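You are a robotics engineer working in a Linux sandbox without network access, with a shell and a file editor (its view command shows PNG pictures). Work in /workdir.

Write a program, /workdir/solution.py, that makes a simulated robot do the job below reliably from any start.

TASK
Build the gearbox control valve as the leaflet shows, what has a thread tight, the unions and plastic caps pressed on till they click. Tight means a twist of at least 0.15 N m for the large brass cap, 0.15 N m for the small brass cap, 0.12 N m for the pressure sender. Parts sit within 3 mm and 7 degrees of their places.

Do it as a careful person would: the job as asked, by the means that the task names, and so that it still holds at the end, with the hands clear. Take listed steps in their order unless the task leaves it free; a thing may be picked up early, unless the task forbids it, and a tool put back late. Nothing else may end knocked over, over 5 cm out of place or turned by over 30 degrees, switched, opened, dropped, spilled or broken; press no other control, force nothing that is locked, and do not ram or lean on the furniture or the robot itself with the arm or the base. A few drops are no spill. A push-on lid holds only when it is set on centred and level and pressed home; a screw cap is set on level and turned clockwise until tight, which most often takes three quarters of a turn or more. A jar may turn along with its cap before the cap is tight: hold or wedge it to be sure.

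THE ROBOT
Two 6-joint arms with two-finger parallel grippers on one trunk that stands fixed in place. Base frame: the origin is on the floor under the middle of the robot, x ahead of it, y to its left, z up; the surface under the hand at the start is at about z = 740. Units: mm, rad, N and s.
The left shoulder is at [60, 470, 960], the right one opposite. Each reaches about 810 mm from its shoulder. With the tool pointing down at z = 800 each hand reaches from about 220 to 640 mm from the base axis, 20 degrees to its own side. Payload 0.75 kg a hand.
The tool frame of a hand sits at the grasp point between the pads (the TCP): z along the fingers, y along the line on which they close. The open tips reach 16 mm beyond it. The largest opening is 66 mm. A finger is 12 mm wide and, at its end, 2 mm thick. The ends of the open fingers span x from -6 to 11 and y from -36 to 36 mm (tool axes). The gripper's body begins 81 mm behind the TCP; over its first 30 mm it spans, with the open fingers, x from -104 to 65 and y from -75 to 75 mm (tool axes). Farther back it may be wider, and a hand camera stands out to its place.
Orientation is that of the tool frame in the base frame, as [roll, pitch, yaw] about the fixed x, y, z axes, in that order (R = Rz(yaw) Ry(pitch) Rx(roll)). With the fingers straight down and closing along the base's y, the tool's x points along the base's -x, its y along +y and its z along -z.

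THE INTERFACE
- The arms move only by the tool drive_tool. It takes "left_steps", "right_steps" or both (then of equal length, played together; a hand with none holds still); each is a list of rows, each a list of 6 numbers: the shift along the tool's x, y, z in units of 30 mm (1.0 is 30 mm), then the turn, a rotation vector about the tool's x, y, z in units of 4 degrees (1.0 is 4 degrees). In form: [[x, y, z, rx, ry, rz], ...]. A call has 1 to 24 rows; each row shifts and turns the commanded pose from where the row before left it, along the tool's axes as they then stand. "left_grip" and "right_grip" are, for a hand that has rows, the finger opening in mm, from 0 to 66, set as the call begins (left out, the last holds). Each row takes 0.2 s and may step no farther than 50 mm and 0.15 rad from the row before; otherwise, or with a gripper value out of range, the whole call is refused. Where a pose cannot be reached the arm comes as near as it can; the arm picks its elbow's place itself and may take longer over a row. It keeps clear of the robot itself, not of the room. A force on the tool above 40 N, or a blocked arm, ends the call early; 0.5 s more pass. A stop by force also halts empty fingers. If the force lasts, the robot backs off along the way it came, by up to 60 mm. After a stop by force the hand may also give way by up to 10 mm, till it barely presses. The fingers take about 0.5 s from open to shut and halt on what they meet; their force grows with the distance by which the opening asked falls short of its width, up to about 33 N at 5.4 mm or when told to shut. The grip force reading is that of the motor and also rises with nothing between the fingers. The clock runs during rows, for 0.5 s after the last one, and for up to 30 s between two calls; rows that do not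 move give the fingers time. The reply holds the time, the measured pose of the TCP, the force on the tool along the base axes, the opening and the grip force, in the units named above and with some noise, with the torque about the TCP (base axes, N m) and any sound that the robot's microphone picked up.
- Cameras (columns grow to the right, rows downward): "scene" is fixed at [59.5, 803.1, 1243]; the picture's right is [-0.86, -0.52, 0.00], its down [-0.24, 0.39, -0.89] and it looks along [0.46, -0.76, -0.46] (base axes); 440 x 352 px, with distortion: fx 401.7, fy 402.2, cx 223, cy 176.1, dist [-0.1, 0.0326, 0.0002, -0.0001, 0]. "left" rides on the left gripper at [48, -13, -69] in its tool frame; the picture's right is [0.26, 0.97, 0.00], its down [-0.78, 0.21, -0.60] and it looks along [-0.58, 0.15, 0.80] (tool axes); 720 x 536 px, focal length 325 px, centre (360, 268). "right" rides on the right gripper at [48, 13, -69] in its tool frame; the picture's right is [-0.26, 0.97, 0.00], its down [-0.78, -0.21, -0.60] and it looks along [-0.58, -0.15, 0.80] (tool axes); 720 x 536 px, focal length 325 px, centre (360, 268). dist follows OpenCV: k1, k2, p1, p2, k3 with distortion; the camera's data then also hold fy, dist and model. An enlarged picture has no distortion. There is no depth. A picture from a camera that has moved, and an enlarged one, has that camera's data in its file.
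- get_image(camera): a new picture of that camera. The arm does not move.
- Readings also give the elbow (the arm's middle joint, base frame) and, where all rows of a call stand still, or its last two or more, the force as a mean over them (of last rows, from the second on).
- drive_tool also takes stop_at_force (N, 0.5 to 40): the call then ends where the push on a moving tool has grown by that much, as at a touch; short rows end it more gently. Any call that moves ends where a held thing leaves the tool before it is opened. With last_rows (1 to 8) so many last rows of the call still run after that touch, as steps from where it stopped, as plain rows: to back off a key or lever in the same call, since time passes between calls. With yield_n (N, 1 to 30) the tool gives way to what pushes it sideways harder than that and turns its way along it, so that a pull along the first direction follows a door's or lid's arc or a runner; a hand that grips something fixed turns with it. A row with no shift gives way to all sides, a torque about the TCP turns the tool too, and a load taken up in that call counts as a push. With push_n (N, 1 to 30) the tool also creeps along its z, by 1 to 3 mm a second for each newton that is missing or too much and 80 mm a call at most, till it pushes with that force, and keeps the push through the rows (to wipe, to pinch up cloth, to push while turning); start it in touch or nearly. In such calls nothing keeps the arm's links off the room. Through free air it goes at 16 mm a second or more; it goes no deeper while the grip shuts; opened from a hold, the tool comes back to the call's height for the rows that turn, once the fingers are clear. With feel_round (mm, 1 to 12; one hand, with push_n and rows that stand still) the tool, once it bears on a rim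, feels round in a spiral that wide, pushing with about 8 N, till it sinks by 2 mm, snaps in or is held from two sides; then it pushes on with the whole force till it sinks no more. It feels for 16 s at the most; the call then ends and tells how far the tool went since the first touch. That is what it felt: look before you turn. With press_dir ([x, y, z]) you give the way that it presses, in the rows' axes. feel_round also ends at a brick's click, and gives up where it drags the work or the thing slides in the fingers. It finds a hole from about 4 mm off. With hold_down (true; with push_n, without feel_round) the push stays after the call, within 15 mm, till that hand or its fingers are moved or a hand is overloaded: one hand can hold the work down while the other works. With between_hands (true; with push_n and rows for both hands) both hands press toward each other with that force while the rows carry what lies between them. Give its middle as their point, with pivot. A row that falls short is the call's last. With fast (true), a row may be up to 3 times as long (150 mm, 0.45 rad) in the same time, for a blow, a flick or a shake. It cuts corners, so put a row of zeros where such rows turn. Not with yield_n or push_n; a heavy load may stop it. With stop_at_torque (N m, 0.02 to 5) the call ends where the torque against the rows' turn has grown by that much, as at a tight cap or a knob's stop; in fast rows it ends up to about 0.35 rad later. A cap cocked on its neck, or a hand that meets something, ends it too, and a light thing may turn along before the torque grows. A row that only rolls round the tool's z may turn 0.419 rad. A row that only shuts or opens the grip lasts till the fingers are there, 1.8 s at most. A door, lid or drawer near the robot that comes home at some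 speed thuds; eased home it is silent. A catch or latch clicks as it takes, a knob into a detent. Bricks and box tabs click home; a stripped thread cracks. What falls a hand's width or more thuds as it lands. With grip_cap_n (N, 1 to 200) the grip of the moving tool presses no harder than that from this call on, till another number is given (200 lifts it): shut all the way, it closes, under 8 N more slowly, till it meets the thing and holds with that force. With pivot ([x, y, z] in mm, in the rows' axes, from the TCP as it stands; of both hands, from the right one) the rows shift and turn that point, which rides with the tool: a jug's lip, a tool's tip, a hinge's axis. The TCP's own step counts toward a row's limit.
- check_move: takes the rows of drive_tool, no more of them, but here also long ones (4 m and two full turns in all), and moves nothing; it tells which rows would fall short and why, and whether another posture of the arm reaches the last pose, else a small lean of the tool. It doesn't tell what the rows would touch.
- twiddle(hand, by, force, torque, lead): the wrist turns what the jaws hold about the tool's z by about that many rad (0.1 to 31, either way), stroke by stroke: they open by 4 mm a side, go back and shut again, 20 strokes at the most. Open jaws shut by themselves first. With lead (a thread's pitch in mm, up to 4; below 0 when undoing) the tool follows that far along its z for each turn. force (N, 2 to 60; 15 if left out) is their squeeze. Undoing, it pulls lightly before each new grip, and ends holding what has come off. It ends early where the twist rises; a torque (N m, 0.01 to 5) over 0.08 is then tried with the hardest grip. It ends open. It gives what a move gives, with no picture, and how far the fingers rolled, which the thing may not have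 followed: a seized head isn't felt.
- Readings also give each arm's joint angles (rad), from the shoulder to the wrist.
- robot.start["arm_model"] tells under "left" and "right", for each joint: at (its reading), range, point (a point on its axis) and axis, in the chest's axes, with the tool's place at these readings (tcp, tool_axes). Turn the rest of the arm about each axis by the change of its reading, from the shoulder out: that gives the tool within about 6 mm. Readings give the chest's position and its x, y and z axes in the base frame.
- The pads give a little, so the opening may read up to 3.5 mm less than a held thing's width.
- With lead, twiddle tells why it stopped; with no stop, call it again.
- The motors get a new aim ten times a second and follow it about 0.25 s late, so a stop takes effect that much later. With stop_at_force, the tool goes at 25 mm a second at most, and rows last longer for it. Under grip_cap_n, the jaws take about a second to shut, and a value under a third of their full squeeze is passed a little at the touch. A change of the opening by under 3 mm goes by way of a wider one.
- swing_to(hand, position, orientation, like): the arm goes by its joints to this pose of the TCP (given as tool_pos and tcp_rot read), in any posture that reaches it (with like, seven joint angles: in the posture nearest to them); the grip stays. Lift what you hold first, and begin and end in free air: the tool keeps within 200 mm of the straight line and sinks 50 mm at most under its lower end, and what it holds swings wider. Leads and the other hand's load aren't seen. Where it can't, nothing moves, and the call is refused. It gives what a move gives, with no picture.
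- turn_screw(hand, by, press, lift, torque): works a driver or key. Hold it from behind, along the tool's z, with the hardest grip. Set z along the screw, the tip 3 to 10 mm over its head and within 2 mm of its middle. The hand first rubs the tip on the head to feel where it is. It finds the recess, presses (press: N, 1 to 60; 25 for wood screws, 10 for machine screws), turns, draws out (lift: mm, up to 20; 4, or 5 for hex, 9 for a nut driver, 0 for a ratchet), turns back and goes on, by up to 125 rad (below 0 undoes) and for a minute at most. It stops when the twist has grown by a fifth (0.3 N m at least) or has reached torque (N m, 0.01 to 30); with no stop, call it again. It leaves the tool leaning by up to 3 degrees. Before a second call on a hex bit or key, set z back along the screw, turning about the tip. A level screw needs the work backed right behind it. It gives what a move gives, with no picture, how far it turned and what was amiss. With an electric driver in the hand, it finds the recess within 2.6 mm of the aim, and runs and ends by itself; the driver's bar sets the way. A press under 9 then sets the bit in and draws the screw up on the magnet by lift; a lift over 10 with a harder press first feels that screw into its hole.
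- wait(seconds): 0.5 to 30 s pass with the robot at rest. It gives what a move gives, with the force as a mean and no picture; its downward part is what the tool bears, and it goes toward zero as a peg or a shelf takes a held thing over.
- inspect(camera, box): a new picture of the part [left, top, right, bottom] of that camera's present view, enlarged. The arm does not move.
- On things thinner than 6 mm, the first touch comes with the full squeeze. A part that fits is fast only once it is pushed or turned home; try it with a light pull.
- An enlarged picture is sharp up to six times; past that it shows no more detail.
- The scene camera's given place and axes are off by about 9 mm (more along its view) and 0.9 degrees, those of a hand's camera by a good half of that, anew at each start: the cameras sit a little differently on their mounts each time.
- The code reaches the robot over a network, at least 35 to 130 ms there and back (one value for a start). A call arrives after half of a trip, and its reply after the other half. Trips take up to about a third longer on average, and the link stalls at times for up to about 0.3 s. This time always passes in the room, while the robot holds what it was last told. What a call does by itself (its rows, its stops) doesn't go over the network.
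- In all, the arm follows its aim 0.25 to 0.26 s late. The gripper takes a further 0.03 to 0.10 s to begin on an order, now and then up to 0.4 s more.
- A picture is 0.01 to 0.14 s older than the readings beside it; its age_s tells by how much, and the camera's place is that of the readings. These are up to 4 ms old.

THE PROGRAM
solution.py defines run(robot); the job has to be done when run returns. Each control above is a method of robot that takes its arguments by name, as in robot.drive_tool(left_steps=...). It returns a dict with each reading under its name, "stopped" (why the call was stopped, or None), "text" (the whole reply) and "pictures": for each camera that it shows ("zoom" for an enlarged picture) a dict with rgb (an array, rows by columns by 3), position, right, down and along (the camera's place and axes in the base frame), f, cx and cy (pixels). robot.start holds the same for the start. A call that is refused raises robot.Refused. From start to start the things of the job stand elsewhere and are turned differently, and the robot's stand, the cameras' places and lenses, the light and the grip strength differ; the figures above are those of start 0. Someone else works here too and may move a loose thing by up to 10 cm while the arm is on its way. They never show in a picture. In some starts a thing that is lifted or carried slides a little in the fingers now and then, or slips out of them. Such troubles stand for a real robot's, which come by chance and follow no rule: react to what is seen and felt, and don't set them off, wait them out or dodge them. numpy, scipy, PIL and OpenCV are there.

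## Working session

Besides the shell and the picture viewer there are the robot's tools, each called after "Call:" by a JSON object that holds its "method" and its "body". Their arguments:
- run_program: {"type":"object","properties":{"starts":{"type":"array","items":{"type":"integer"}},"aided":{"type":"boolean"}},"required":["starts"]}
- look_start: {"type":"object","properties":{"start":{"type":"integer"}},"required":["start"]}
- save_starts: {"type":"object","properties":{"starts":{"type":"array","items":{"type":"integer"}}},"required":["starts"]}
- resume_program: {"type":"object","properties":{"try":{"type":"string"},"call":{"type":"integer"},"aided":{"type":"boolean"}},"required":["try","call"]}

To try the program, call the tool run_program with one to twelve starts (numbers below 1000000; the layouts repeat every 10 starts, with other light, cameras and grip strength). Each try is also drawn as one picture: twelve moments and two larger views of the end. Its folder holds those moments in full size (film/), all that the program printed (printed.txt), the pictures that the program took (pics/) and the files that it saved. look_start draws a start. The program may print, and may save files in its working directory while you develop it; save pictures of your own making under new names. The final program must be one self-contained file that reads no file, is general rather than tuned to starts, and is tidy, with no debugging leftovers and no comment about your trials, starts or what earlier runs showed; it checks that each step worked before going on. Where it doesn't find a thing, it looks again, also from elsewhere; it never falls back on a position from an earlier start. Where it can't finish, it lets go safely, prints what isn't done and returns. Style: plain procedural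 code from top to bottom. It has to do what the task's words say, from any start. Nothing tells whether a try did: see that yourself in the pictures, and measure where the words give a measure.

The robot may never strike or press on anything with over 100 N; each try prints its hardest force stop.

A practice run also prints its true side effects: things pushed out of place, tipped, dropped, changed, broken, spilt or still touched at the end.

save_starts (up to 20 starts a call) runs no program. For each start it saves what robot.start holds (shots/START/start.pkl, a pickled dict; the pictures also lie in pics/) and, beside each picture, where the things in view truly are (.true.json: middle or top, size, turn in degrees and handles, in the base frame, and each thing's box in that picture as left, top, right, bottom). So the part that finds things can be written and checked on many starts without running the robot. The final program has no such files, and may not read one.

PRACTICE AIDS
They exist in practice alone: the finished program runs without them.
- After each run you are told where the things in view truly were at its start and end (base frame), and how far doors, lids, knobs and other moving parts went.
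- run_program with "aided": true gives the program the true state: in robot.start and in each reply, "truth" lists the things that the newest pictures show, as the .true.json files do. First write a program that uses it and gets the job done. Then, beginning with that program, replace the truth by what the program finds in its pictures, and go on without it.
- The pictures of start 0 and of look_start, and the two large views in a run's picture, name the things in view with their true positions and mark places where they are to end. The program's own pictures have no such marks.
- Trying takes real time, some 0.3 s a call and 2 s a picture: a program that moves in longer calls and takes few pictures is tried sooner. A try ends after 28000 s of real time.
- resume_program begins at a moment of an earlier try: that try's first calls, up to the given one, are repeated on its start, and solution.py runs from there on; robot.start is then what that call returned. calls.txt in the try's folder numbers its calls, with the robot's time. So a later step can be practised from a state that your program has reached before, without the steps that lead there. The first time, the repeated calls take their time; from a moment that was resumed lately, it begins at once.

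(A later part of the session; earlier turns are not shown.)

```bash
cd /workdir; ls -R runs | head -60; cut -c1-900 runs/002_start0/printed.txt; cat runs/002_start0/calls.txt; cat runs/002_start0/pics/*zoom*.json
```

```text
runs:
002_start0

runs/002_start0:
calls.txt
film
film.png
pics
printed.txt
solution.py

runs/002_start0/film:
00_0s.png
01_0s.png
02_0s.png
03_0s.png
04_0s.png
05_0s.png
06_2s.png
07_2s.png
08_2s.png
09_2s.png
10_2s.png
11_2s.png

runs/002_start0/pics:
000_left.json
000_left.png
000_right.json
000_right.png
000_scene.json
000_scene.png
001_zoom.json
001_zoom.png
002_zoom.json
002_zoom.png
003_zoom.json
003_zoom.png
004_zoom.json
004_zoom.png
3.60 times; it has an f, cx and cy of its own
{'zoom': {'position': array([ 239.9,  -18.1, 1130. ]), 'right': array([ 0.2531,  0.9673, -0.0165]), 'down': array([ 0.7801, -0.194 ,  0.5948]), 'along': array([ 0.5721, -0.1635, -0.8037]), 'f': 1170.6, 'cx': -288.0, 'cy': -428.8, 'age_s': 0.039, 'rgb': (536, 720, 3)}}
time: 1.5
left_tool_pos: [389.9, 273.5, 1031.7]
left_tcp_rot: [3.136, -0.01, 3.141]
left_wrist_force: [0.3, -2.3, -0.3]
left_mean force: [0.64, -0.46, 0.54]
left_wrist_torque: [0.06, 0.0, 0.01]
left_width: 66.0
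left_grasp_force: 0.0
left_joint angles: [0.536, 0.093, 0.0, 1.55, 0.002, 1.51, 0.536]
left_elbow: [136.6, 425.2, 1252.1]
right_tool_pos: [287.8, -32.1, 1060.8]
right_tcp_rot: [-3.127, -0.007, -3.14]
right_wrist_force: [-4.6, -7.9, -4.8]
right_mean force: [-3.74, -8.03, -4.62]
right_wrist_torque: [0.15, -0.07, 0.07]
right_width: 65.9
right_grasp_force: 0.2
right_joint angles: [1.091, 0.543, 0.0, 0.777, 0.0, 1.838, 1.089]
right_elbow: [156.0, -287.5, 1186.1]
left joints allow a turn about the tool's z of: [3.491, -2.443]
chest position: [-0.1, 0.1, 960.0]
chest axes: [[1.0, 0.0, 0.0], [0.0, 1.0, 0.0], [0.0, 0.0, 1.0]]
dict_keys(['stopped', 'text', 'time', 'left_tool_pos', 'left_tcp_rot', 'left_wrist_force', 'left_mean force', 'left_wrist_torque', 'left_width', 'left_grasp_force', 'left_joint angles', 'left_elbow', 'right_tool_pos', 'right_tcp_rot', 'right_wrist_force', 'right_mean force', 'right_wrist_torque', 'right_width', 'right_grasp_force', 'right_joint angles', 'right_elbow', "left joints allow a turn about the tool's z of", 'chest position', 'chest axes', 'truth', 'pictures'])
{}
{'stopped': None, 'text': 'left hand would fall short: row 1 (row 1: joint 2 at its end (1 is at the shoulder); short by 382.0 mm and 0.0 rad; no clear posture reaches the last pose from here)', 'left hand would fall short': 'row 1 (row 1: joint 2 at its end (1 is at the shoulder); short by 382.0 mm and 0.0 rad; no clear posture reaches the last pose from here)', 'truth': [{'name': 'valve block', 'centre': [495.0, 118.0, 774.0], 'size': [220.0, 110.0, 69.0], 'yaw': -105.0, 'tilt': 0, 'foot_top_z': [740.0, 809.0]}, {'name': 'selector spool', 'centre': [579.0, 439.0, 774.0], 'size': [30.0, 29.0, 61.0], 'yaw': -100.0, 'tilt': 0, 'foot_top_z': [744.0, 805.0]}, {'name': 'red selector lever', 'centre':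 [487.0, 455.0, 764.0], 'size': [28.0, 82.0, 12.0], 'yaw': -100.0, 'tilt': 0, 'foot_top_z': [758.0, 770.0]}, {'name': 'bronze piston', 'centre': [556.0, 309.0, 769.0], 'size': [20.0, 20.0, 22.0],
dict_keys(['stopped', 'text', 'time', 'left_tool_pos', 'left_tcp_rot', 'left_wrist_force', 'left_wrist_torque', 'left_width', 'left_grasp_force', 'left_joint angles', 'left_elbow', 'right_tool_pos', 'right_tcp_rot', 'right_wrist_force', 'right_wrist_torque', 'right_width', 'right_grasp_force', 'right_joint angles', 'right_elbow', 'chest position', 'chest axes', 'truth', 'pictures', 'arm_model']) ['Refused', '__class__', '__delattr__', '__dict__', '__dir__', '__doc__', '__eq__', '__firstlineno__', '__format__', '__ge__', '__getattr__', '__getattribute__', '__getstate__', '__gt__', '__hash__', '__init__', '__init_subclass__', '__le__', '__lt__', '__module__', '__ne__', '__new__', '__reduce__', '__reduce_ex__', '__repr__', '__setattr__', '__sizeof__', '__static_attributes__', '__str__', '__subclasshook__', '__weakref__', '_answer', '_n', 'start']
1 0.1 s inspect
2 0.3 s inspect
3 0.5 s inspect
4 0.6 s inspect
5 1.5 s drive_tool
6 1.6 s check_move
{"position": [240.3, -17.5, 1128.9], "right": [0.2534, 0.9672, -0.0143], "down": [0.7796, -0.1955, 0.5949], "along": [0.5726, -0.1619, -0.8036], "f": 1300.6, "cx": 240.0, "cy": -100.0, "age_s": 0.026}{"position": [240.1, -17.8, 1129.4], "right": [0.2534, 0.9672, -0.016], "down": [0.7801, -0.1945, 0.5947], "along": [0.5721, -0.1632, -0.8038], "f": 1281.5, "cx": 241.8, "cy": -520.2, "age_s": 0.019}{"position": [239.9, -18.1, 1129.8], "right": [0.2532, 0.9673, -0.0166], "down": [0.7801, -0.194, 0.5947], "along": [0.572, -0.1636, -0.8037], "f": 1170.6, "cx": -288.0, "cy": -63.2, "age_s": 0.022}{"position": [239.9, -18.1, 1130.0], "right": [0.2531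, 0.9673, -0.0165], "down": [0.7801, -0.194, 0.5948], "along": [0.5721, -0.1635, -0.8037], "f": 1170.6, "cx": -288.0, "cy": -428.8, "age_s": 0.039}
```

```bash
cd /workdir; cat > solution.py <<'E'
import numpy as np
from scipy.spatial.transform import Rotation as Rot
def pose(r,h):
    return np.array(r[h+'_tool_pos']), Rot.from_euler('xyz',r[h+'_tcp_rot']).as_matrix()
def rows(p0,R0,p1,R1,step=30,ang=0.1):
    rv=Rot.from_matrix(R0.T@R1).as_rotvec()
    n=int(max(1,np.ceil(np.linalg.norm(p1-p0)/step),np.ceil(np.linalg.norm(rv)/ang)))
    out=[];R=R0
    for i in range(n):
        out.append(list(R.T@(p1-p0)/n/30)+list(np.degrees(rv/n)/4))
        R=R@Rot.from_rotvec(rv/n).as_matrix()
    return out
DOWN=np.diag([-1.,1,-1])
def run(robot):
    r=robot.start
    p,R=pose(r,'right')
    R1=Rot.from_euler('z',12,degrees=True).as_matrix()@Rot.from_euler('y',-5,degrees=True).as_matrix()@DOWN
    r=robot.drive_tool(right_steps=rows(p,R,np.array([500,-10,1080.]),R1))
    print(r['text'])
    r=robot.get_image(camera='right')
    for x in (180,300,420):
        for y in (130,220,310,400):
            robot.inspect(camera='right',box=[x,y,x+130,y+97])
E
```

```text
(no output)
```

Call:
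{"method": "run_program", "body": {"starts": [0]}}

```text
start 0: the program ran to its end; ended at 3 s after 14 calls; force stops 0; side effects: none; picture: runs/003_start0/film.png
truly, at the start (base frame, mm): valve block middle [495.0, 118.0, 774.0], turned -105.0 degrees; selector spool middle [579.0, 439.0, 774.0], turned -100.0 degrees; red selector lever middle [487.0, 455.0, 764.0], turned -100.0 degrees; bronze piston middle [556.0, 309.0, 769.0], turned -100.0 degrees; steel ball middle [426.0, 332.0, 772.0], turned -100.0 degrees; yellow spring middle [503.0, 385.0, 761.0], turned -100.0 degrees; green spring middle [491.0, 320.0, 761.0], turned -100.0 degrees; oil strainer middle [438.0, 397.0, 772.0], turned -100.0 degrees; large brass cap middle [576.0, -106.0, 770.0], turned -101.0 degrees; small brass cap middle [564.0, -171.0, 770.0], turned -101.0 degrees; pressure sender middle [552.0, -236.0, 768.0], turned -101.0 degrees; brass inlet union middle [512.0, -94.0, 765.0], turned -101.0 degrees; steel outlet union middle [499.0, -159.0, 765.0], turned -101.0 degrees; yellow dust cap middle [447.0, -82.0, 767.0], turned -101.0 degrees; blue dust cap middle [435.0, -147.0, 767.0], turned -101.0 degrees; black lever cap middle [568.0, 374.0, 766.0], turned -100.0 degrees
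truly, at the end (base frame, mm): valve block middle [495.0, 118.0, 774.0], turned -105.0 degrees; selector spool middle [579.0, 439.0, 774.0], turned -100.0 degrees; red selector lever middle [487.0, 455.0, 764.0], turned -100.0 degrees; bronze piston middle [556.0, 309.0, 769.0], turned -100.0 degrees; steel ball middle [426.0, 332.0, 772.0], turned -100.0 degrees; yellow spring middle [503.0, 385.0, 761.0], turned -100.0 degrees; green spring middle [491.0, 320.0, 761.0], turned -100.0 degrees; oil strainer middle [438.0, 397.0, 772.0], turned -100.0 degrees; large brass cap middle [576.0, -106.0, 770.0], turned -101.0 degrees; small brass cap middle [564.0, -171.0, 770.0], turned -101.0 degrees; pressure sender middle [552.0, -236.0, 768.0], turned -101.0 degrees; brass inlet union middle [512.0, -94.0, 765.0], turned -101.0 degrees; steel outlet union middle [499.0, -159.0, 765.0], turned -101.0 degrees; yellow dust cap middle [447.0, -82.0, 767.0], turned -101.0 degrees; blue dust cap middle [435.0, -147.0, 767.0], turned -101.0 degrees; black lever cap middle [568.0, 374.0, 766.0], turned -100.0 degrees
time: 1.3
left_tool_pos: [389.9, 273.5, 1031.7]
left_tcp_rot: [3.136, -0.01, 3.141]
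left_wrist_force: [1.2, -0.8, -0.1]
left_wrist_torque: [0.03, -0.01, 0.01]
left_width: 66.0
left_grasp_force: 0.1
left_joint angles: [0.536, 0.093, 0.0, 1.55, 0.002, 1.51, 0.536]
left_elbow: [136.6, 425.2, 1252.1]
right_tool_pos: [339.7, -27.0, 1070.1]
right_tcp_rot: [3.134, 0.024, -3.092]
right_wrist_force: [-1.9, -1.9, 0.0]
right_wrist_torque: [0.14, -0.06, 0.01]
right_width: 65.9
right_grasp_force: 0.1
right_joint angles: [1.014, 0.813, 0.0, 0.244, -0.017, 2.065, 0.955]
right_elbow: [197.8, -248.1, 1120.6]
right hand out of reach, approached as far as the arm can: row 3 (row 3: the arm is stretched; short by 27.0 mm and 0.035 rad)
right joints allow a turn about the tool's z of: [2.094, -4.014]
chest position: [-0.1, 0.1, 960.0]
chest axes: [[1.0, 0.0, 0.0], [0.0, 1.0, 0.0], [0.0, 0.0, 1.0]]
```

```bash
cd /workdir; ls runs/003_start0/pics; python3 -c "
from PIL import Image
import glob
fs=sorted(glob.glob('runs/003_start0/pics/*zoom.png'))
W=Image.new('RGB',(720*3,536*4))
for i,f in enumerate(fs):
    W.paste(Image.open(f),((i//4)*720,(i%4)*536))
W.rotate(180).crop((0,0,2160,1500)).save('m.png')
"
```

```text
000_left.json
000_left.png
000_right.json
000_right.png
000_scene.json
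000_scene.png
002_right.json
002_right.png
003_zoom.json
003_zoom.png
004_zoom.json
004_zoom.png
005_zoom.json
005_zoom.png
006_zoom.json
006_zoom.png
007_zoom.json
007_zoom.png
008_zoom.json
008_zoom.png
009_zoom.json
009_zoom.png
010_zoom.json
010_zoom.png
011_zoom.json
011_zoom.png
012_zoom.json
012_zoom.png
013_zoom.json
013_zoom.png
014_zoom.json
014_zoom.png
```

View /workdir/m.png

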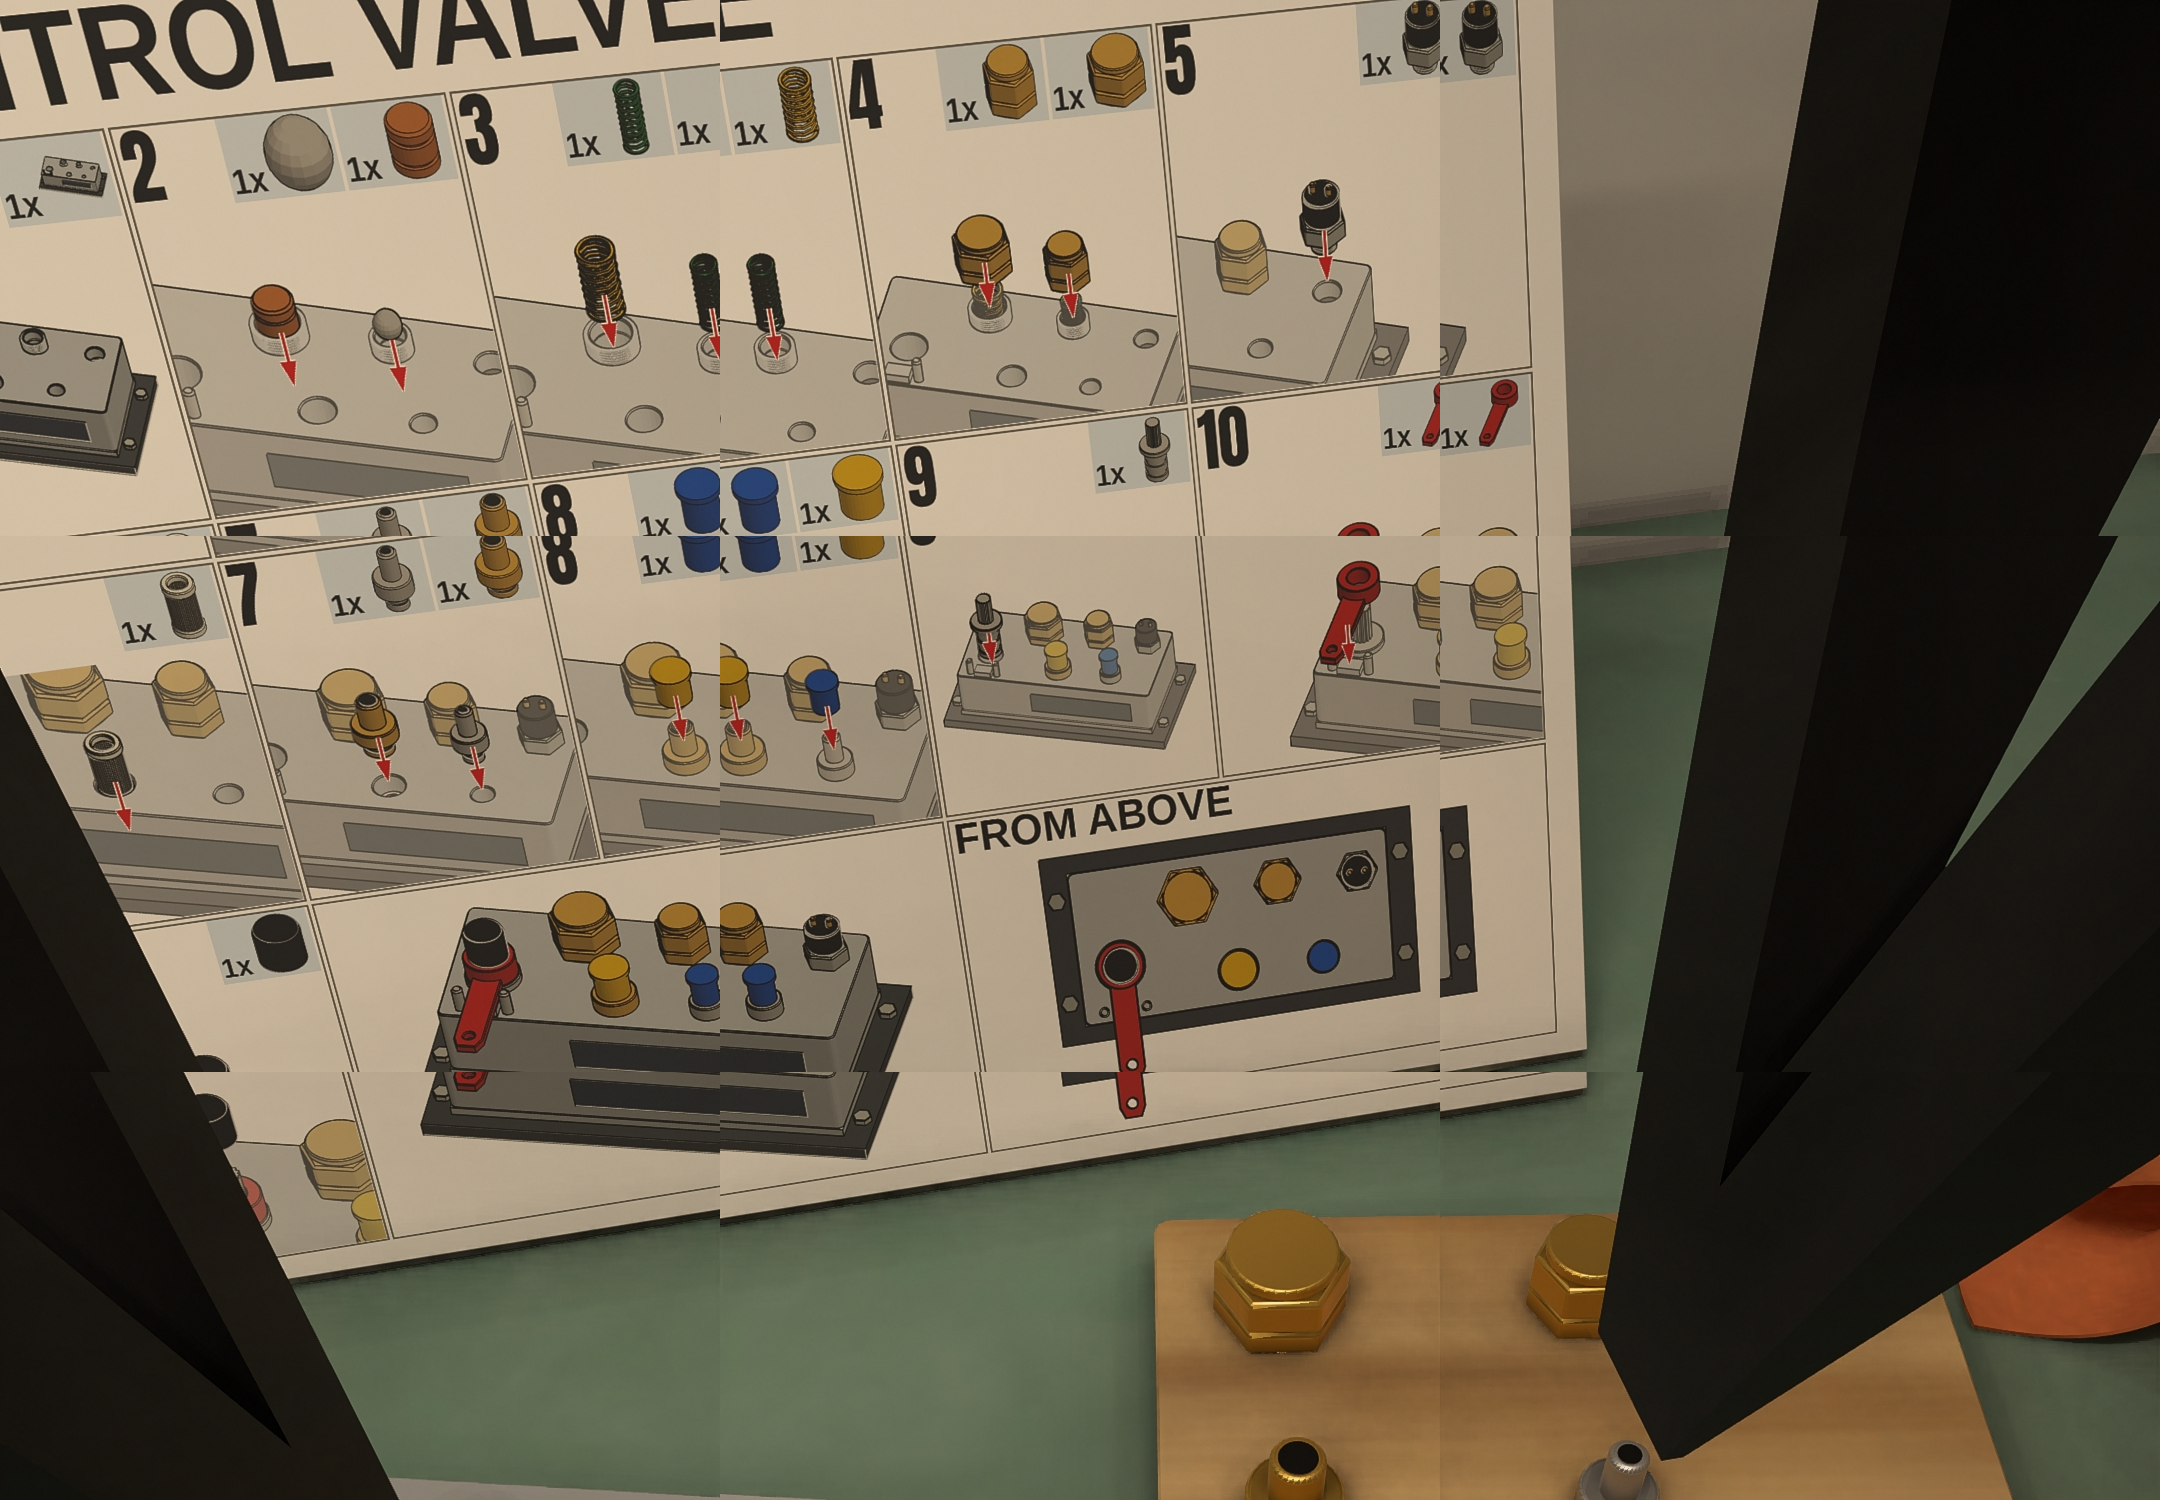

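View /workdir/runs/003_start0/film.png

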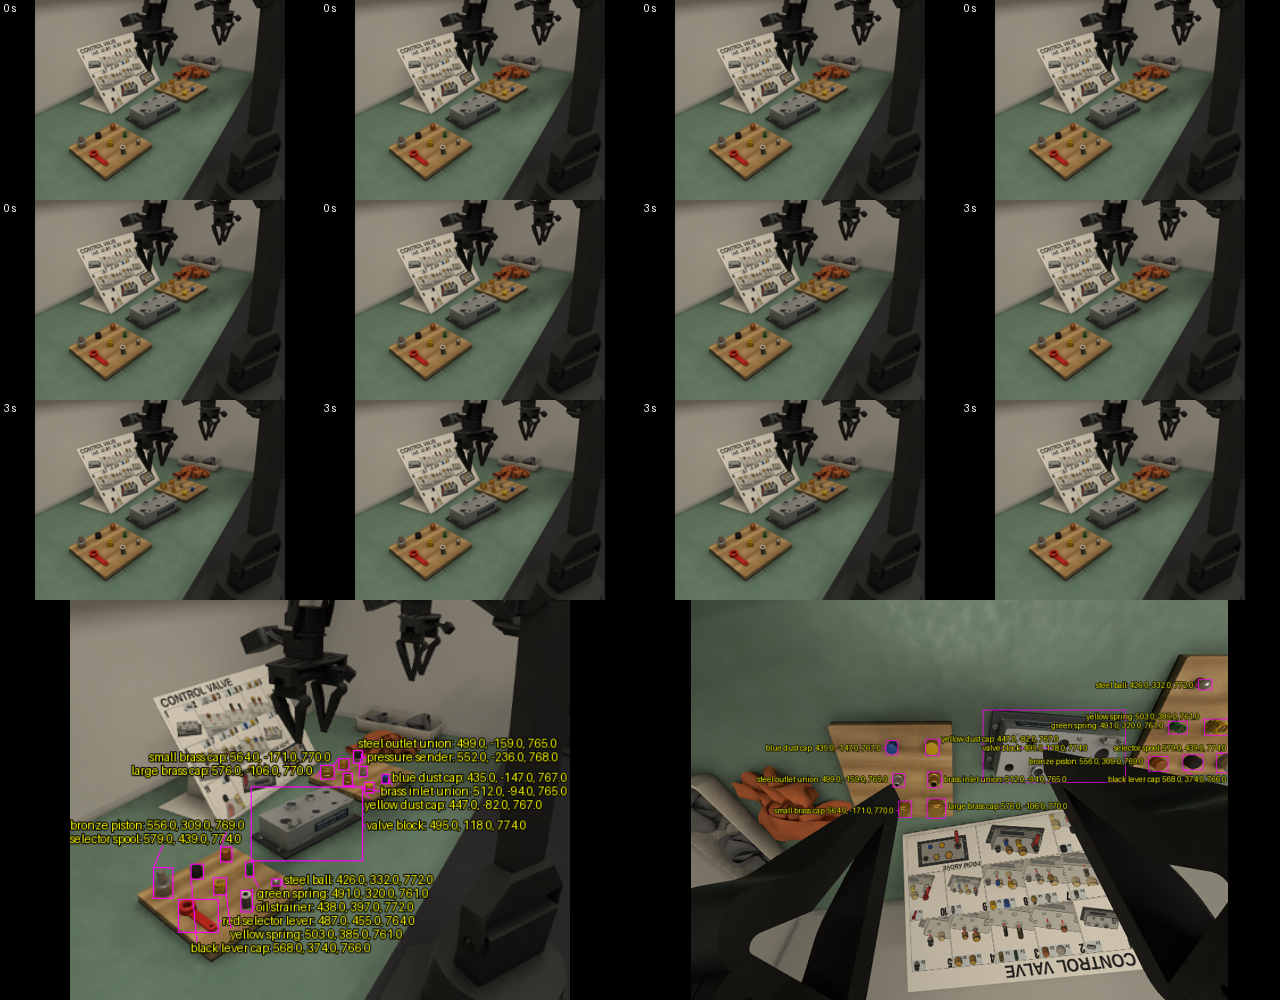

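```bash
cd /workdir; python3 -c "
from PIL import Image
W=Image.new('RGB',(720*2,536*2))
for i,(s,c) in enumerate([(3,'left'),(3,'right'),(8,'left'),(6,'left')]):
    W.paste(Image.open(f'shots/{s}/pics/000_{c}.png'),((i%2)*720,(i//2)*536))
W.save('m.png')
print(Image.open('runs/003_start0/film/00_0s.png').size)
"; ls runs/003_start0/film
```

```text
(640, 400)
00_0s.png
01_0s.png
02_0s.png
03_0s.png
04_0s.png
05_0s.png
06_3s.png
07_3s.png
08_3s.png
09_3s.png
10_3s.png
11_3s.png
```

View /workdir/m.png

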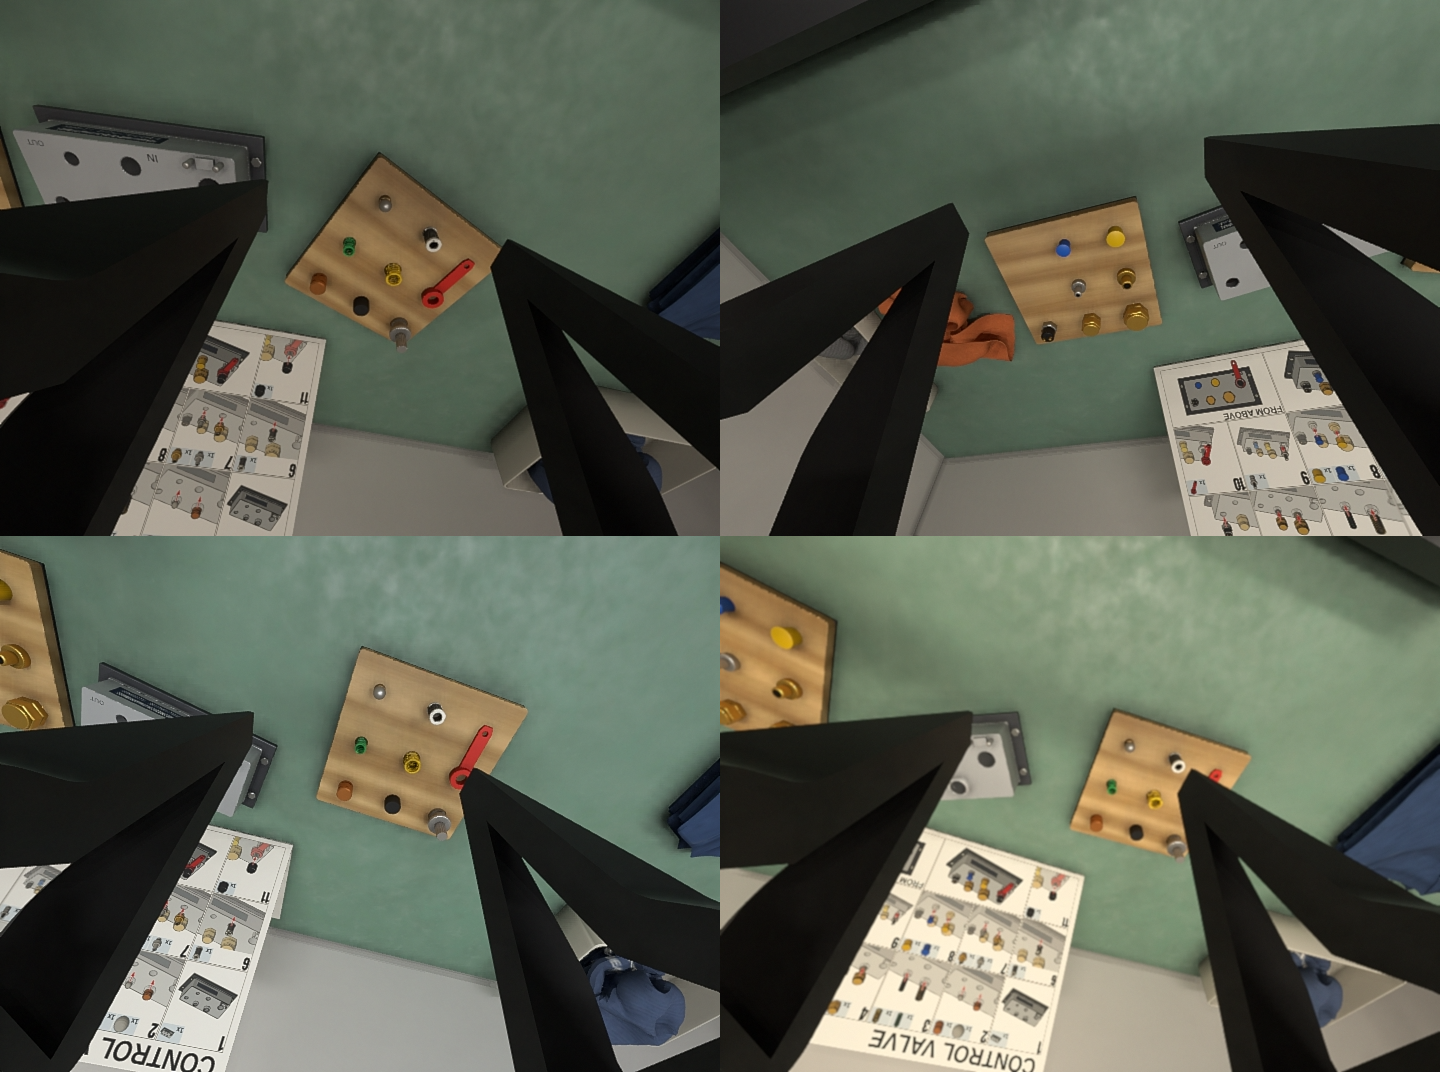

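```bash
mkdir -p /workdir/dev; cd /workdir; cat > dev/lib0.py <<'E'
import numpy as np, pickle
from scipy.spatial.transform import Rotation as Rot
np.set_printoptions(precision=2,suppress=True,linewidth=170)
def pose(r,h):
    return np.array(r[h+'_tool_pos']), Rot.from_euler('xyz',r[h+'_tcp_rot']).as_matrix()
def rows(p0,R0,p1,R1,step=30,ang=0.1):
    rv=Rot.from_matrix(R0.T@R1).as_rotvec()
    n=int(max(1,np.ceil(np.linalg.norm(p1-p0)/step),np.ceil(np.linalg.norm(rv)/ang)))
    out=[];R=R0
    for i in range(n):
        out.append([float(v) for v in list(R.T@(p1-p0)/n/30)+list(np.degrees(rv/n)/4)])
        R=R@Rot.from_rotvec(rv/n).as_matrix()
    return out
DOWN=np.diag([-1.,1,-1])
def ori(yaw,tilt=0):
    return Rot.from_euler('z',yaw,degrees=True).as_matrix()@Rot.from_euler('y',-tilt,degrees=True).as_matrix()@DOWN
class Log:
    def __init__(s,robot):
        s.r=robot;s.log=[('start',{},s.strip(robot.start))];s.start=robot.start;s.Refused=robot.Refused;s.last=robot.start
    def strip(s,r):
        d=dict(r);d['pictures']={k:{a:b for a,b in v.items() if a!='rgb'} for k,v in r.get('pictures',{}).items()};return d
    def __getattr__(s,n):
        def f(**k):
            r=getattr(s.r,n)(**k);s.log.append((n,k,s.strip(r)))
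            if 'left_tool_pos' in r: s.last=r
            return r
        return f
    def save(s): pickle.dump(s.log,open('log.pkl','wb'))
CMD={}
KNOWN=('time','tool_pos','tcp_rot','wrist_force','mean force','wrist_torque','_width','grasp_force','joint angles','_elbow','chest','allow a turn')
def show(r,h,tag=''):
    p,R=pose(r,h)
    e=p-CMD[h][0];er=np.degrees(Rot.from_matrix(R@CMD[h][1].T).as_rotvec())
    print(tag,'t',r['time'],'p',p,'e',e,'er',er,'F',r[h+'_wrist_force'],'w',r[h+'_width'],r[h+'_grasp_force'],r['stopped'] or '',[l for l in r['text'].split('\n') if not any(k in l for k in KNOWN)] or '')
def go(robot,h,p,R=None,step=30,ang=0.1,tag='',tail=0,**k):
    p=np.array(p,float)
    if R is None:R=CMD[h][1]
    rs=rows(*CMD[h],p,R,step,ang)+[[0]*6]*tail
    if 'grip' in k:k[h+'_grip']=k.pop('grip')
    for i in range(0,len(rs),24):
        r=robot.drive_tool(**{h+'_steps':rs[i:i+24]},**k)
        if r['stopped']:break
    CMD[h]=(p,R);show(r,h,tag)
    if r['stopped']:CMD[h]=pose(r,h)
    return r
def run(robot):
    robot=Log(robot)
    for h in('left','right'):CMD[h]=pose(robot.start,h)
    try: main(robot)
    finally: robot.save()
def thing(r,n):
    return [t for t in r['truth'] if t['name']==n][0]
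E
cat > dev/e1.py <<'E'
def main(robot):
    h='left'
    b=thing(robot.start,'valve block');c=np.array(b['centre'])
    go(robot,h,[470,150,900],ori(-15))
    for i in range(3): go(robot,h,CMD[h][0],tag='null')
    robot.get_image(camera=h)
    go(robot,h,[450,135,870],ori(-15))
    robot.get_image(camera=h)
    for box in ([150,100,390,280],[330,100,570,280],[150,230,390,410],[330,230,570,410]): robot.inspect(camera=h,box=box)
    for i in range(6): go(robot,h,CMD[h][0]+[1,0,0],tag='x+1')
    for i in range(6): go(robot,h,CMD[h][0]+[-1,0,0],tag='x-1')
    for i in range(6): go(robot,h,CMD[h][0]+[0,1,0],tag='y+1')
    for i in range(6): go(robot,h,CMD[h][0]+[0,-1,0],tag='y-1')
    for i in range(6): go(robot,h,CMD[h][0]+[0,0,2],tag='z+2')
    for i in range(6): go(robot,h,CMD[h][0]+[0,0,-2],tag='z-2')
    go(robot,h,[400,140,860],ori(-15),grip=0)
    robot.get_image(camera=h)
    go(robot,h,[410,140,785],ori(-15),grip=0)
    robot.get_image(camera=h)
    for i in range(14):
        r=go(robot,h,CMD[h][0]+np.array([.966,-.259,0])*5,tag='push',tail=2)
        print(thing(r,'valve block'))
        if np.linalg.norm(r['left_wrist_force'])>25 or r['stopped']:break
    r=robot.get_image(camera='scene');print(thing(r,'valve block'))
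    go(robot,h,[400,140,790])
E
cat dev/lib0.py dev/e1.py > solution.py
```

```text
(no output)
```

Call:
{"method": "run_program", "body": {"starts": [0], "aided": true}}

```text
start 0: the program ran to its end; ended at 52 s after 61 calls; force stops 0; side effects: none; picture: runs/004_start0/film.png
truly, at the start (base frame, mm): valve block middle [495.0, 118.0, 774.0], turned -105.0 degrees; selector spool middle [579.0, 439.0, 774.0], turned -100.0 degrees; red selector lever middle [487.0, 455.0, 764.0], turned -100.0 degrees; bronze piston middle [556.0, 309.0, 769.0], turned -100.0 degrees; steel ball middle [426.0, 332.0, 772.0], turned -100.0 degrees; yellow spring middle [503.0, 385.0, 761.0], turned -100.0 degrees; green spring middle [491.0, 320.0, 761.0], turned -100.0 degrees; oil strainer middle [438.0, 397.0, 772.0], turned -100.0 degrees; large brass cap middle [576.0, -106.0, 770.0], turned -101.0 degrees; small brass cap middle [564.0, -171.0, 770.0], turned -101.0 degrees; pressure sender middle [552.0, -236.0, 768.0], turned -101.0 degrees; brass inlet union middle [512.0, -94.0, 765.0], turned -101.0 degrees; steel outlet union middle [499.0, -159.0, 765.0], turned -101.0 degrees; yellow dust cap middle [447.0, -82.0, 767.0], turned -101.0 degrees; blue dust cap middle [435.0, -147.0, 767.0], turned -101.0 degrees; black lever cap middle [568.0, 374.0, 766.0], turned -100.0 degrees
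truly, at the end (base frame, mm): valve block middle [495.0, 118.0, 774.0], turned -105.0 degrees; selector spool middle [579.0, 439.0, 774.0], turned -100.0 degrees; red selector lever middle [487.0, 455.0, 764.0], turned -100.0 degrees; bronze piston middle [556.0, 309.0, 769.0], turned -100.0 degrees; steel ball middle [426.0, 332.0, 772.0], turned -100.0 degrees; yellow spring middle [503.0, 385.0, 761.0], turned -100.0 degrees; green spring middle [491.0, 320.0, 761.0], turned -100.0 degrees; oil strainer middle [438.0, 397.0, 772.0], turned -100.0 degrees; large brass cap middle [576.0, -106.0, 770.0], turned -101.0 degrees; small brass cap middle [564.0, -171.0, 770.0], turned -101.0 degrees; pressure sender middle [552.0, -236.0, 768.0], turned -101.0 degrees; brass inlet union middle [512.0, -94.0, 765.0], turned -101.0 degrees; steel outlet union middle [499.0, -159.0, 765.0], turned -101.0 degrees; yellow dust cap middle [447.0, -82.0, 767.0], turned -101.0 degrees; blue dust cap middle [435.0, -147.0, 767.0], turned -101.0 degrees; black lever cap middle [568.0, 374.0, 766.0], turned -100.0 degrees
] w 66.0 0.0  
 t 38.6 p [400.9 142.8 847.2] e [  0.9   2.8 -12.8] er [1.22 1.1  0.06] F [6.6, -5.7, -1.4] w 0.1 26.1  
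 t 40.0 p [412.3 137.6 791.4] e [ 2.3 -2.4  6.4] er [-0.36 -0.56  0.13] F [1.0, -0.6, 2.9] w 0.1 25.2  
push t 41.5 p [414.5 138.6 787.4] e [-0.33 -0.11  2.4 ] er [-0.19 -0.36  0.13] F [-5.9, 4.5, 2.1] w 0.1 25.1  
{'name': 'valve block', 'centre': [495.0, 118.0, 774.0], 'size': [220.0, 110.0, 69.0], 'yaw': -105.0, 'tilt': 0, 'foot_top_z': [740.0, 809.0]}
push t 42.7 p [419.6 137.  787.8] e [-0.06 -0.41  2.8 ] er [-0.05 -0.28  0.07] F [-6.5, 4.7, 1.4] w 0.1 25.4  
{'name': 'valve block', 'centre': [495.0, 118.0, 774.0], 'size': [220.0, 110.0, 69.0], 'yaw': -105.0, 'tilt': 0, 'foot_top_z': [740.0, 809.0]}
push t 43.9 p [424.2 135.6 788.5] e [-0.29 -0.52  3.5 ] er [-0.05 -0.28  0.07] F [-4.4, 4.4, 1.8] w 0.1 24.7  
{'name': 'valve block', 'centre': [495.0, 118.0, 774.0], 'size': [220.0, 110.0, 69.0], 'yaw': -105.0, 'tilt': 0, 'foot_top_z': [740.0, 809.0]}
push t 45.4 p [429.1 134.8 788.3] e [-0.22 -0.02  3.3 ] er [-0.05 -0.28  0.07] F [-7.0, 4.7, 1.6] w 0.1 25.2  
{'name': 'valve block', 'centre': [495.0, 118.0, 774.0], 'size': [220.0, 110.0, 69.0], 'yaw': -105.0, 'tilt': 0, 'foot_top_z': [740.0, 809.0]}
push t 46.6 p [434.3 133.6 788.4] e [0.15 0.07 3.4 ] er [-0.05 -0.28  0.07] F [-7.3, 5.9, 1.0] w 0.1 25.6  
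{'name': 'valve block', 'centre': [495.0, 118.0, 774.0], 'size': [220.0, 110.0, 69.0], 'yaw': -105.0, 'tilt': 0, 'foot_top_z': [740.0, 809.0]}
push t 47.8 p [438.9 132.3 787.8] e [-0.08  0.07  2.8 ] er [-0.05 -0.28  0.07] F [-6.9, 5.0, 1.2] w 0.1 25.2  
{'name': 'valve block', 'centre': [495.0, 118.0, 774.0], 'size': [220.0, 110.0, 69.0], 'yaw': -105.0, 'tilt': 0, 'foot_top_z': [740.0, 809.0]}
push t 49.1 p [439.4 131.9 788.1] e [-4.41  0.96  3.1 ] er [0.35 0.5  0.3 ] F [-15.7, 12.0, 5.6] w 0.1 25.4  
{'name': 'valve block', 'centre': [495.0, 118.0, 774.0], 'size': [220.0, 110.0, 69.0], 'yaw': -105.0, 'tilt': 0, 'foot_top_z': [740.0, 809.0]}
push t 50.3 p [439.4 131.7 788.1] e [-9.24  2.06  3.1 ] er [0.81 1.15 0.58] F [-23.7, 17.0, 10.6] w 0.1 25.5  
{'name': 'valve block', 'centre': [495.0, 118.0, 774.0], 'size': [220.0, 110.0, 69.0], 'yaw': -105.0, 'tilt': 0, 'foot_top_z': [740.0, 809.0]}
{'name': 'valve block', 'centre': [495.0, 118.0, 774.0], 'size': [220.0, 110.0, 69.0], 'yaw': -105.0, 'tilt': 0, 'foot_top_z': [740.0, 809.0]}
 t 51.5 p [400.7 142.9 776.6] e [  0.7   2.9 -13.4] er [1.23 1.15 0.  ] F [5.2, -5.4, -3.6] w 0.1 25.3
```

```bash
cd /workdir; grep -v "^{" runs/004_start0/printed.txt | head -44; ls runs/004_start0 runs/004_start0/pics; cat > mont.py <<'E'
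import sys,glob
from PIL import Image,ImageDraw
# mont.py cols scale files...
cols=int(sys.argv[1]);sc=float(sys.argv[2]);fs=sys.argv[3:]
w,h=int(720*sc),int(536*sc)
W=Image.new('RGB',(w*cols,h*((len(fs)+cols-1)//cols)))
for i,f in enumerate(fs):
    im=Image.open(f).convert('RGB');k=min(w/im.width,h/im.height)
    im=im.resize((int(im.width*k),int(im.height*k)),Image.LANCZOS);ImageDraw.Draw(im).text((4,4),f.split('/')[-1],fill=(255,255,0))
    W.paste(im,((i%cols)*w,(i//cols)*h))
W.save('/workdir/m.png')
E
python3 mont.py 3 1 $(ls runs/004_start0/pics/*.png | grep -v 000_)
```

```text
 t 2.2 p [470.3 153.3 902.3] e [0.3 3.3 2.3] er [-0.05 -0.1   0.41] F [-8.1, 4.5, -1.5] w 66.0 0.1  
null t 3.0 p [470.2 151.8 902.7] e [0.2 1.8 2.7] er [-0.08 -0.22  0.3 ] F [-7.3, 5.3, -0.1] w 66.0 0.1  
null t 3.9 p [470.3 151.6 902.8] e [0.3 1.6 2.8] er [-0.08 -0.22  0.3 ] F [-6.6, 5.9, -0.5] w 66.0 0.0  
null t 4.7 p [470.4 151.4 902.9] e [0.4 1.4 2.9] er [-0.04 -0.29  0.3 ] F [-7.4, 4.7, -0.7] w 66.0 0.2  
 t 5.9 p [452.8 134.8 877.2] e [ 2.8 -0.2  7.2] er [-0.46 -0.71  0.01] F [1.6, -1.3, 2.5] w 66.0 0.1  
x+1 t 7.6 p [452.  135.  875.1] e [1.  0.  5.1] er [-0.35 -0.5   0.01] F [-3.2, 2.8, 1.0] w 66.0 0.1  
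x+1 t 8.4 p [452.  135.  874.9] e [0.  0.  4.9] er [-0.35 -0.5   0.01] F [-4.7, 2.8, 1.6] w 66.0 0.0  
x+1 t 9.2 p [452.2 135.  872.6] e [-0.8  0.   2.6] er [-0.19 -0.36  0.01] F [-7.6, 6.8, -0.3] w 66.0 0.0  
x+1 t 10.1 p [452.6 134.5 873.3] e [-1.4 -0.5  3.3] er [-0.19 -0.36  0.01] F [-7.8, 6.6, -0.6] w 66.0 0.1  
x+1 t 10.9 p [453.9 134.4 872.5] e [-1.1 -0.6  2.5] er [-0.04 -0.29  0.01] F [-8.0, 6.8, -0.5] w 66.0 0.1  
x+1 t 11.8 p [455.3 134.8 873. ] e [-0.7 -0.2  3. ] er [-0.04 -0.29  0.01] F [-7.2, 6.1, -1.0] w 66.0 0.0  
x-1 t 12.6 p [455.6 134.6 873.1] e [ 0.6 -0.4  3.1] er [-0.04 -0.29  0.01] F [-5.4, 4.1, -0.5] w 66.0 0.1  
x-1 t 13.4 p [455.6 134.6 873. ] e [ 1.6 -0.4  3. ] er [-0.04 -0.29  0.01] F [0.1, -0.6, 1.7] w 66.0 0.0  
x-1 t 14.3 p [455.6 134.7 872.8] e [ 2.6 -0.3  2.8] er [-0.04 -0.29  0.01] F [1.0, -0.4, 1.7] w 66.0 0.2  
x-1 t 15.1 p [454.3 135.4 870.4] e [2.3 0.4 0.4] er [ 0.06 -0.13  0.01] F [3.7, -3.2, 1.5] w 66.0 0.0  
x-1 t 16.0 p [453.4 135.6 869.2] e [ 2.4  0.6 -0.8] er [ 0.09 -0.02  0.01] F [4.4, -3.6, 1.2] w 66.0 0.0  
x-1 t 16.8 p [452.6 136.3 867.8] e [ 2.6  1.3 -2.2] er [0.23 0.06 0.01] F [4.0, -4.7, 1.4] w 66.0 0.0  
y+1 t 17.7 p [451.5 136.3 866.9] e [ 1.5  0.3 -3.1] er [0.38 0.19 0.01] F [4.7, -3.3, 0.8] w 66.0 0.1  
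y+1 t 18.5 p [451.  136.8 865.8] e [ 1.  -0.2 -4.2] er [0.41 0.3  0.01] F [5.1, -4.6, 0.6] w 66.0 0.1  
y+1 t 19.3 p [450.4 137.1 864.7] e [ 0.4 -0.9 -5.3] er [0.5  0.4  0.01] F [5.7, -5.2, 0.6] w 66.0 0.1  
y+1 t 20.2 p [450.2 138.  863.6] e [ 0.2 -1.  -6.4] er [0.5  0.4  0.01] F [5.8, -5.7, 0.4] w 66.0 0.1  
y+1 t 21.0 p [449.4 139.6 861.9] e [-0.6 -0.4 -8.1] er [0.65 0.54 0.01] F [5.5, -4.5, 0.6] w 66.0 0.0  
y+1 t 21.9 p [448.6 140.8 859.8] e [ -1.4  -0.2 -10.2] er [0.82 0.73 0.01] F [6.7, -5.9, -0.6] w 66.0 0.2  
y-1 t 22.7 p [448.5 140.9 859.9] e [ -1.5   0.9 -10.1] er [0.82 0.73 0.01] F [0.9, -1.6, -1.6] w 66.0 0.0  
y-1 t 23.6 p [448.6 140.9 860. ] e [ -1.4   1.9 -10. ] er [0.82 0.73 0.01] F [-1.9, 0.9, -2.3] w 66.0 0.1  
y-1 t 24.4 p [448.8 140.8 860.3] e [-1.2  2.8 -9.7] er [0.82 0.73 0.01] F [-2.1, 0.7, -2.1] w 66.0 0.0  
y-1 t 25.2 p [449.2 140.6 861.2] e [-0.8  3.6 -8.8] er [0.82 0.73 0.01] F [-4.2, 3.6, -2.3] w 66.0 0.1  
y-1 t 26.1 p [450.3 139.4 863.5] e [ 0.3  3.4 -6.5] er [0.57 0.44 0.01] F [-4.5, 4.3, -1.5] w 66.0 0.1  
y-1 t 27.0 p [450.6 138.  865.1] e [ 0.6  3.  -4.9] er [0.47 0.29 0.01] F [-5.2, 5.1, -1.4] w 66.0 0.1  
z+2 t 27.8 p [450.3 137.8 865.4] e [ 0.3  2.8 -6.6] er [0.5  0.4  0.01] F [-2.2, 2.8, -1.0] w 66.0 0.1  
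z+2 t 28.6 p [449.5 138.1 866.1] e [-0.5  3.1 -7.9] er [0.65 0.54 0.01] F [-2.6, 3.7, -2.6] w 66.0 0.0  
z+2 t 29.5 p [449.9 137.4 867.7] e [-0.1  2.4 -8.3] er [0.65 0.54 0.01] F [-4.2, 3.8, -3.2] w 66.0 0.1  
z+2 t 30.3 p [449.7 137.9 868.7] e [-0.3  2.9 -9.3] er [0.79 0.62 0.01] F [-4.0, 3.0, -2.0] w 66.0 0.1  
z+2 t 31.2 p [449.3 138.2 869.1] e [ -0.7   3.2 -10.9] er [0.85 0.84 0.01] F [-3.9, 2.8, -3.3] w 66.0 0.1  
z+2 t 32.0 p [448.7 138.6 869.4] e [ -1.3   3.6 -12.6] er [0.95 0.99 0.  ] F [-2.8, 2.1, -3.3] w 66.0 0.0  
z-2 t 32.9 p [448.8 138.4 869.7] e [ -1.2   3.4 -10.3] er [0.92 0.88 0.01] F [-1.3, 1.3, -2.3] w 66.0 0.1  
z-2 t 33.7 p [448.8 138.  870.1] e [-1.2  3.  -7.9] er [0.92 0.88 0.01] F [-0.8, 0.5, -0.6] w 66.0 0.0  
z-2 t 34.5 p [449.9 136.9 870.2] e [-0.1  1.9 -5.8] er [0.65 0.54 0.01] F [2.2, -2.0, -0.5] w 66.0 0.1  
z-2 t 35.4 p [450.9 136.1 870.3] e [ 0.9  1.1 -3.7] er [0.47 0.29 0.01] F [3.5, -1.9, 0.2] w 66.0 0.1  
z-2 t 36.2 p [451.4 135.5 869.9] e [ 1.4  0.5 -2.1] er [0.24 0.11 0.01] F [2.8, -2.1, 0.6] w 66.0 0.1  
z-2 t 37.1 p [451.9 135.  869.4] e [ 1.9  0.  -0.6] er [ 0.06 -0.13  0.01] F [4.8, -3.1, 1.0] w 66.0 0.0  
 t 38.6 p [400.9 142.8 847.2] e [  0.9   2.8 -12.8] er [1.22 1.1  0.06] F [6.6, -5.7, -1.4] w 0.1 26.1  
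 t 40.0 p [412.3 137.6 791.4] e [ 2.3 -2.4  6.4] er [-0.36 -0.56  0.13] F [1.0, -0.6, 2.9] w 0.1 25.2  
push t 41.5 p [414.5 138.6 787.4] e [-0.33 -0.11  2.4 ] er [-0.19 -0.36  0.13] F [-5.9, 4.5, 2.1] w 0.1 25.1  
runs/004_start0:
calls.txt
film
film.png
log.pkl
pics
printed.txt
solution.py

runs/004_start0/pics:
000_left.json
000_left.png
000_right.json
000_right.png
000_scene.json
000_scene.png
005_left.json
005_left.png
008_left.json
008_left.png
009_zoom.json
009_zoom.png
010_zoom.json
010_zoom.png
011_zoom.json
011_zoom.png
012_zoom.json
012_zoom.png
055_left.json
055_left.png
058_left.json
058_left.png
068_scene.json
068_scene.png
```

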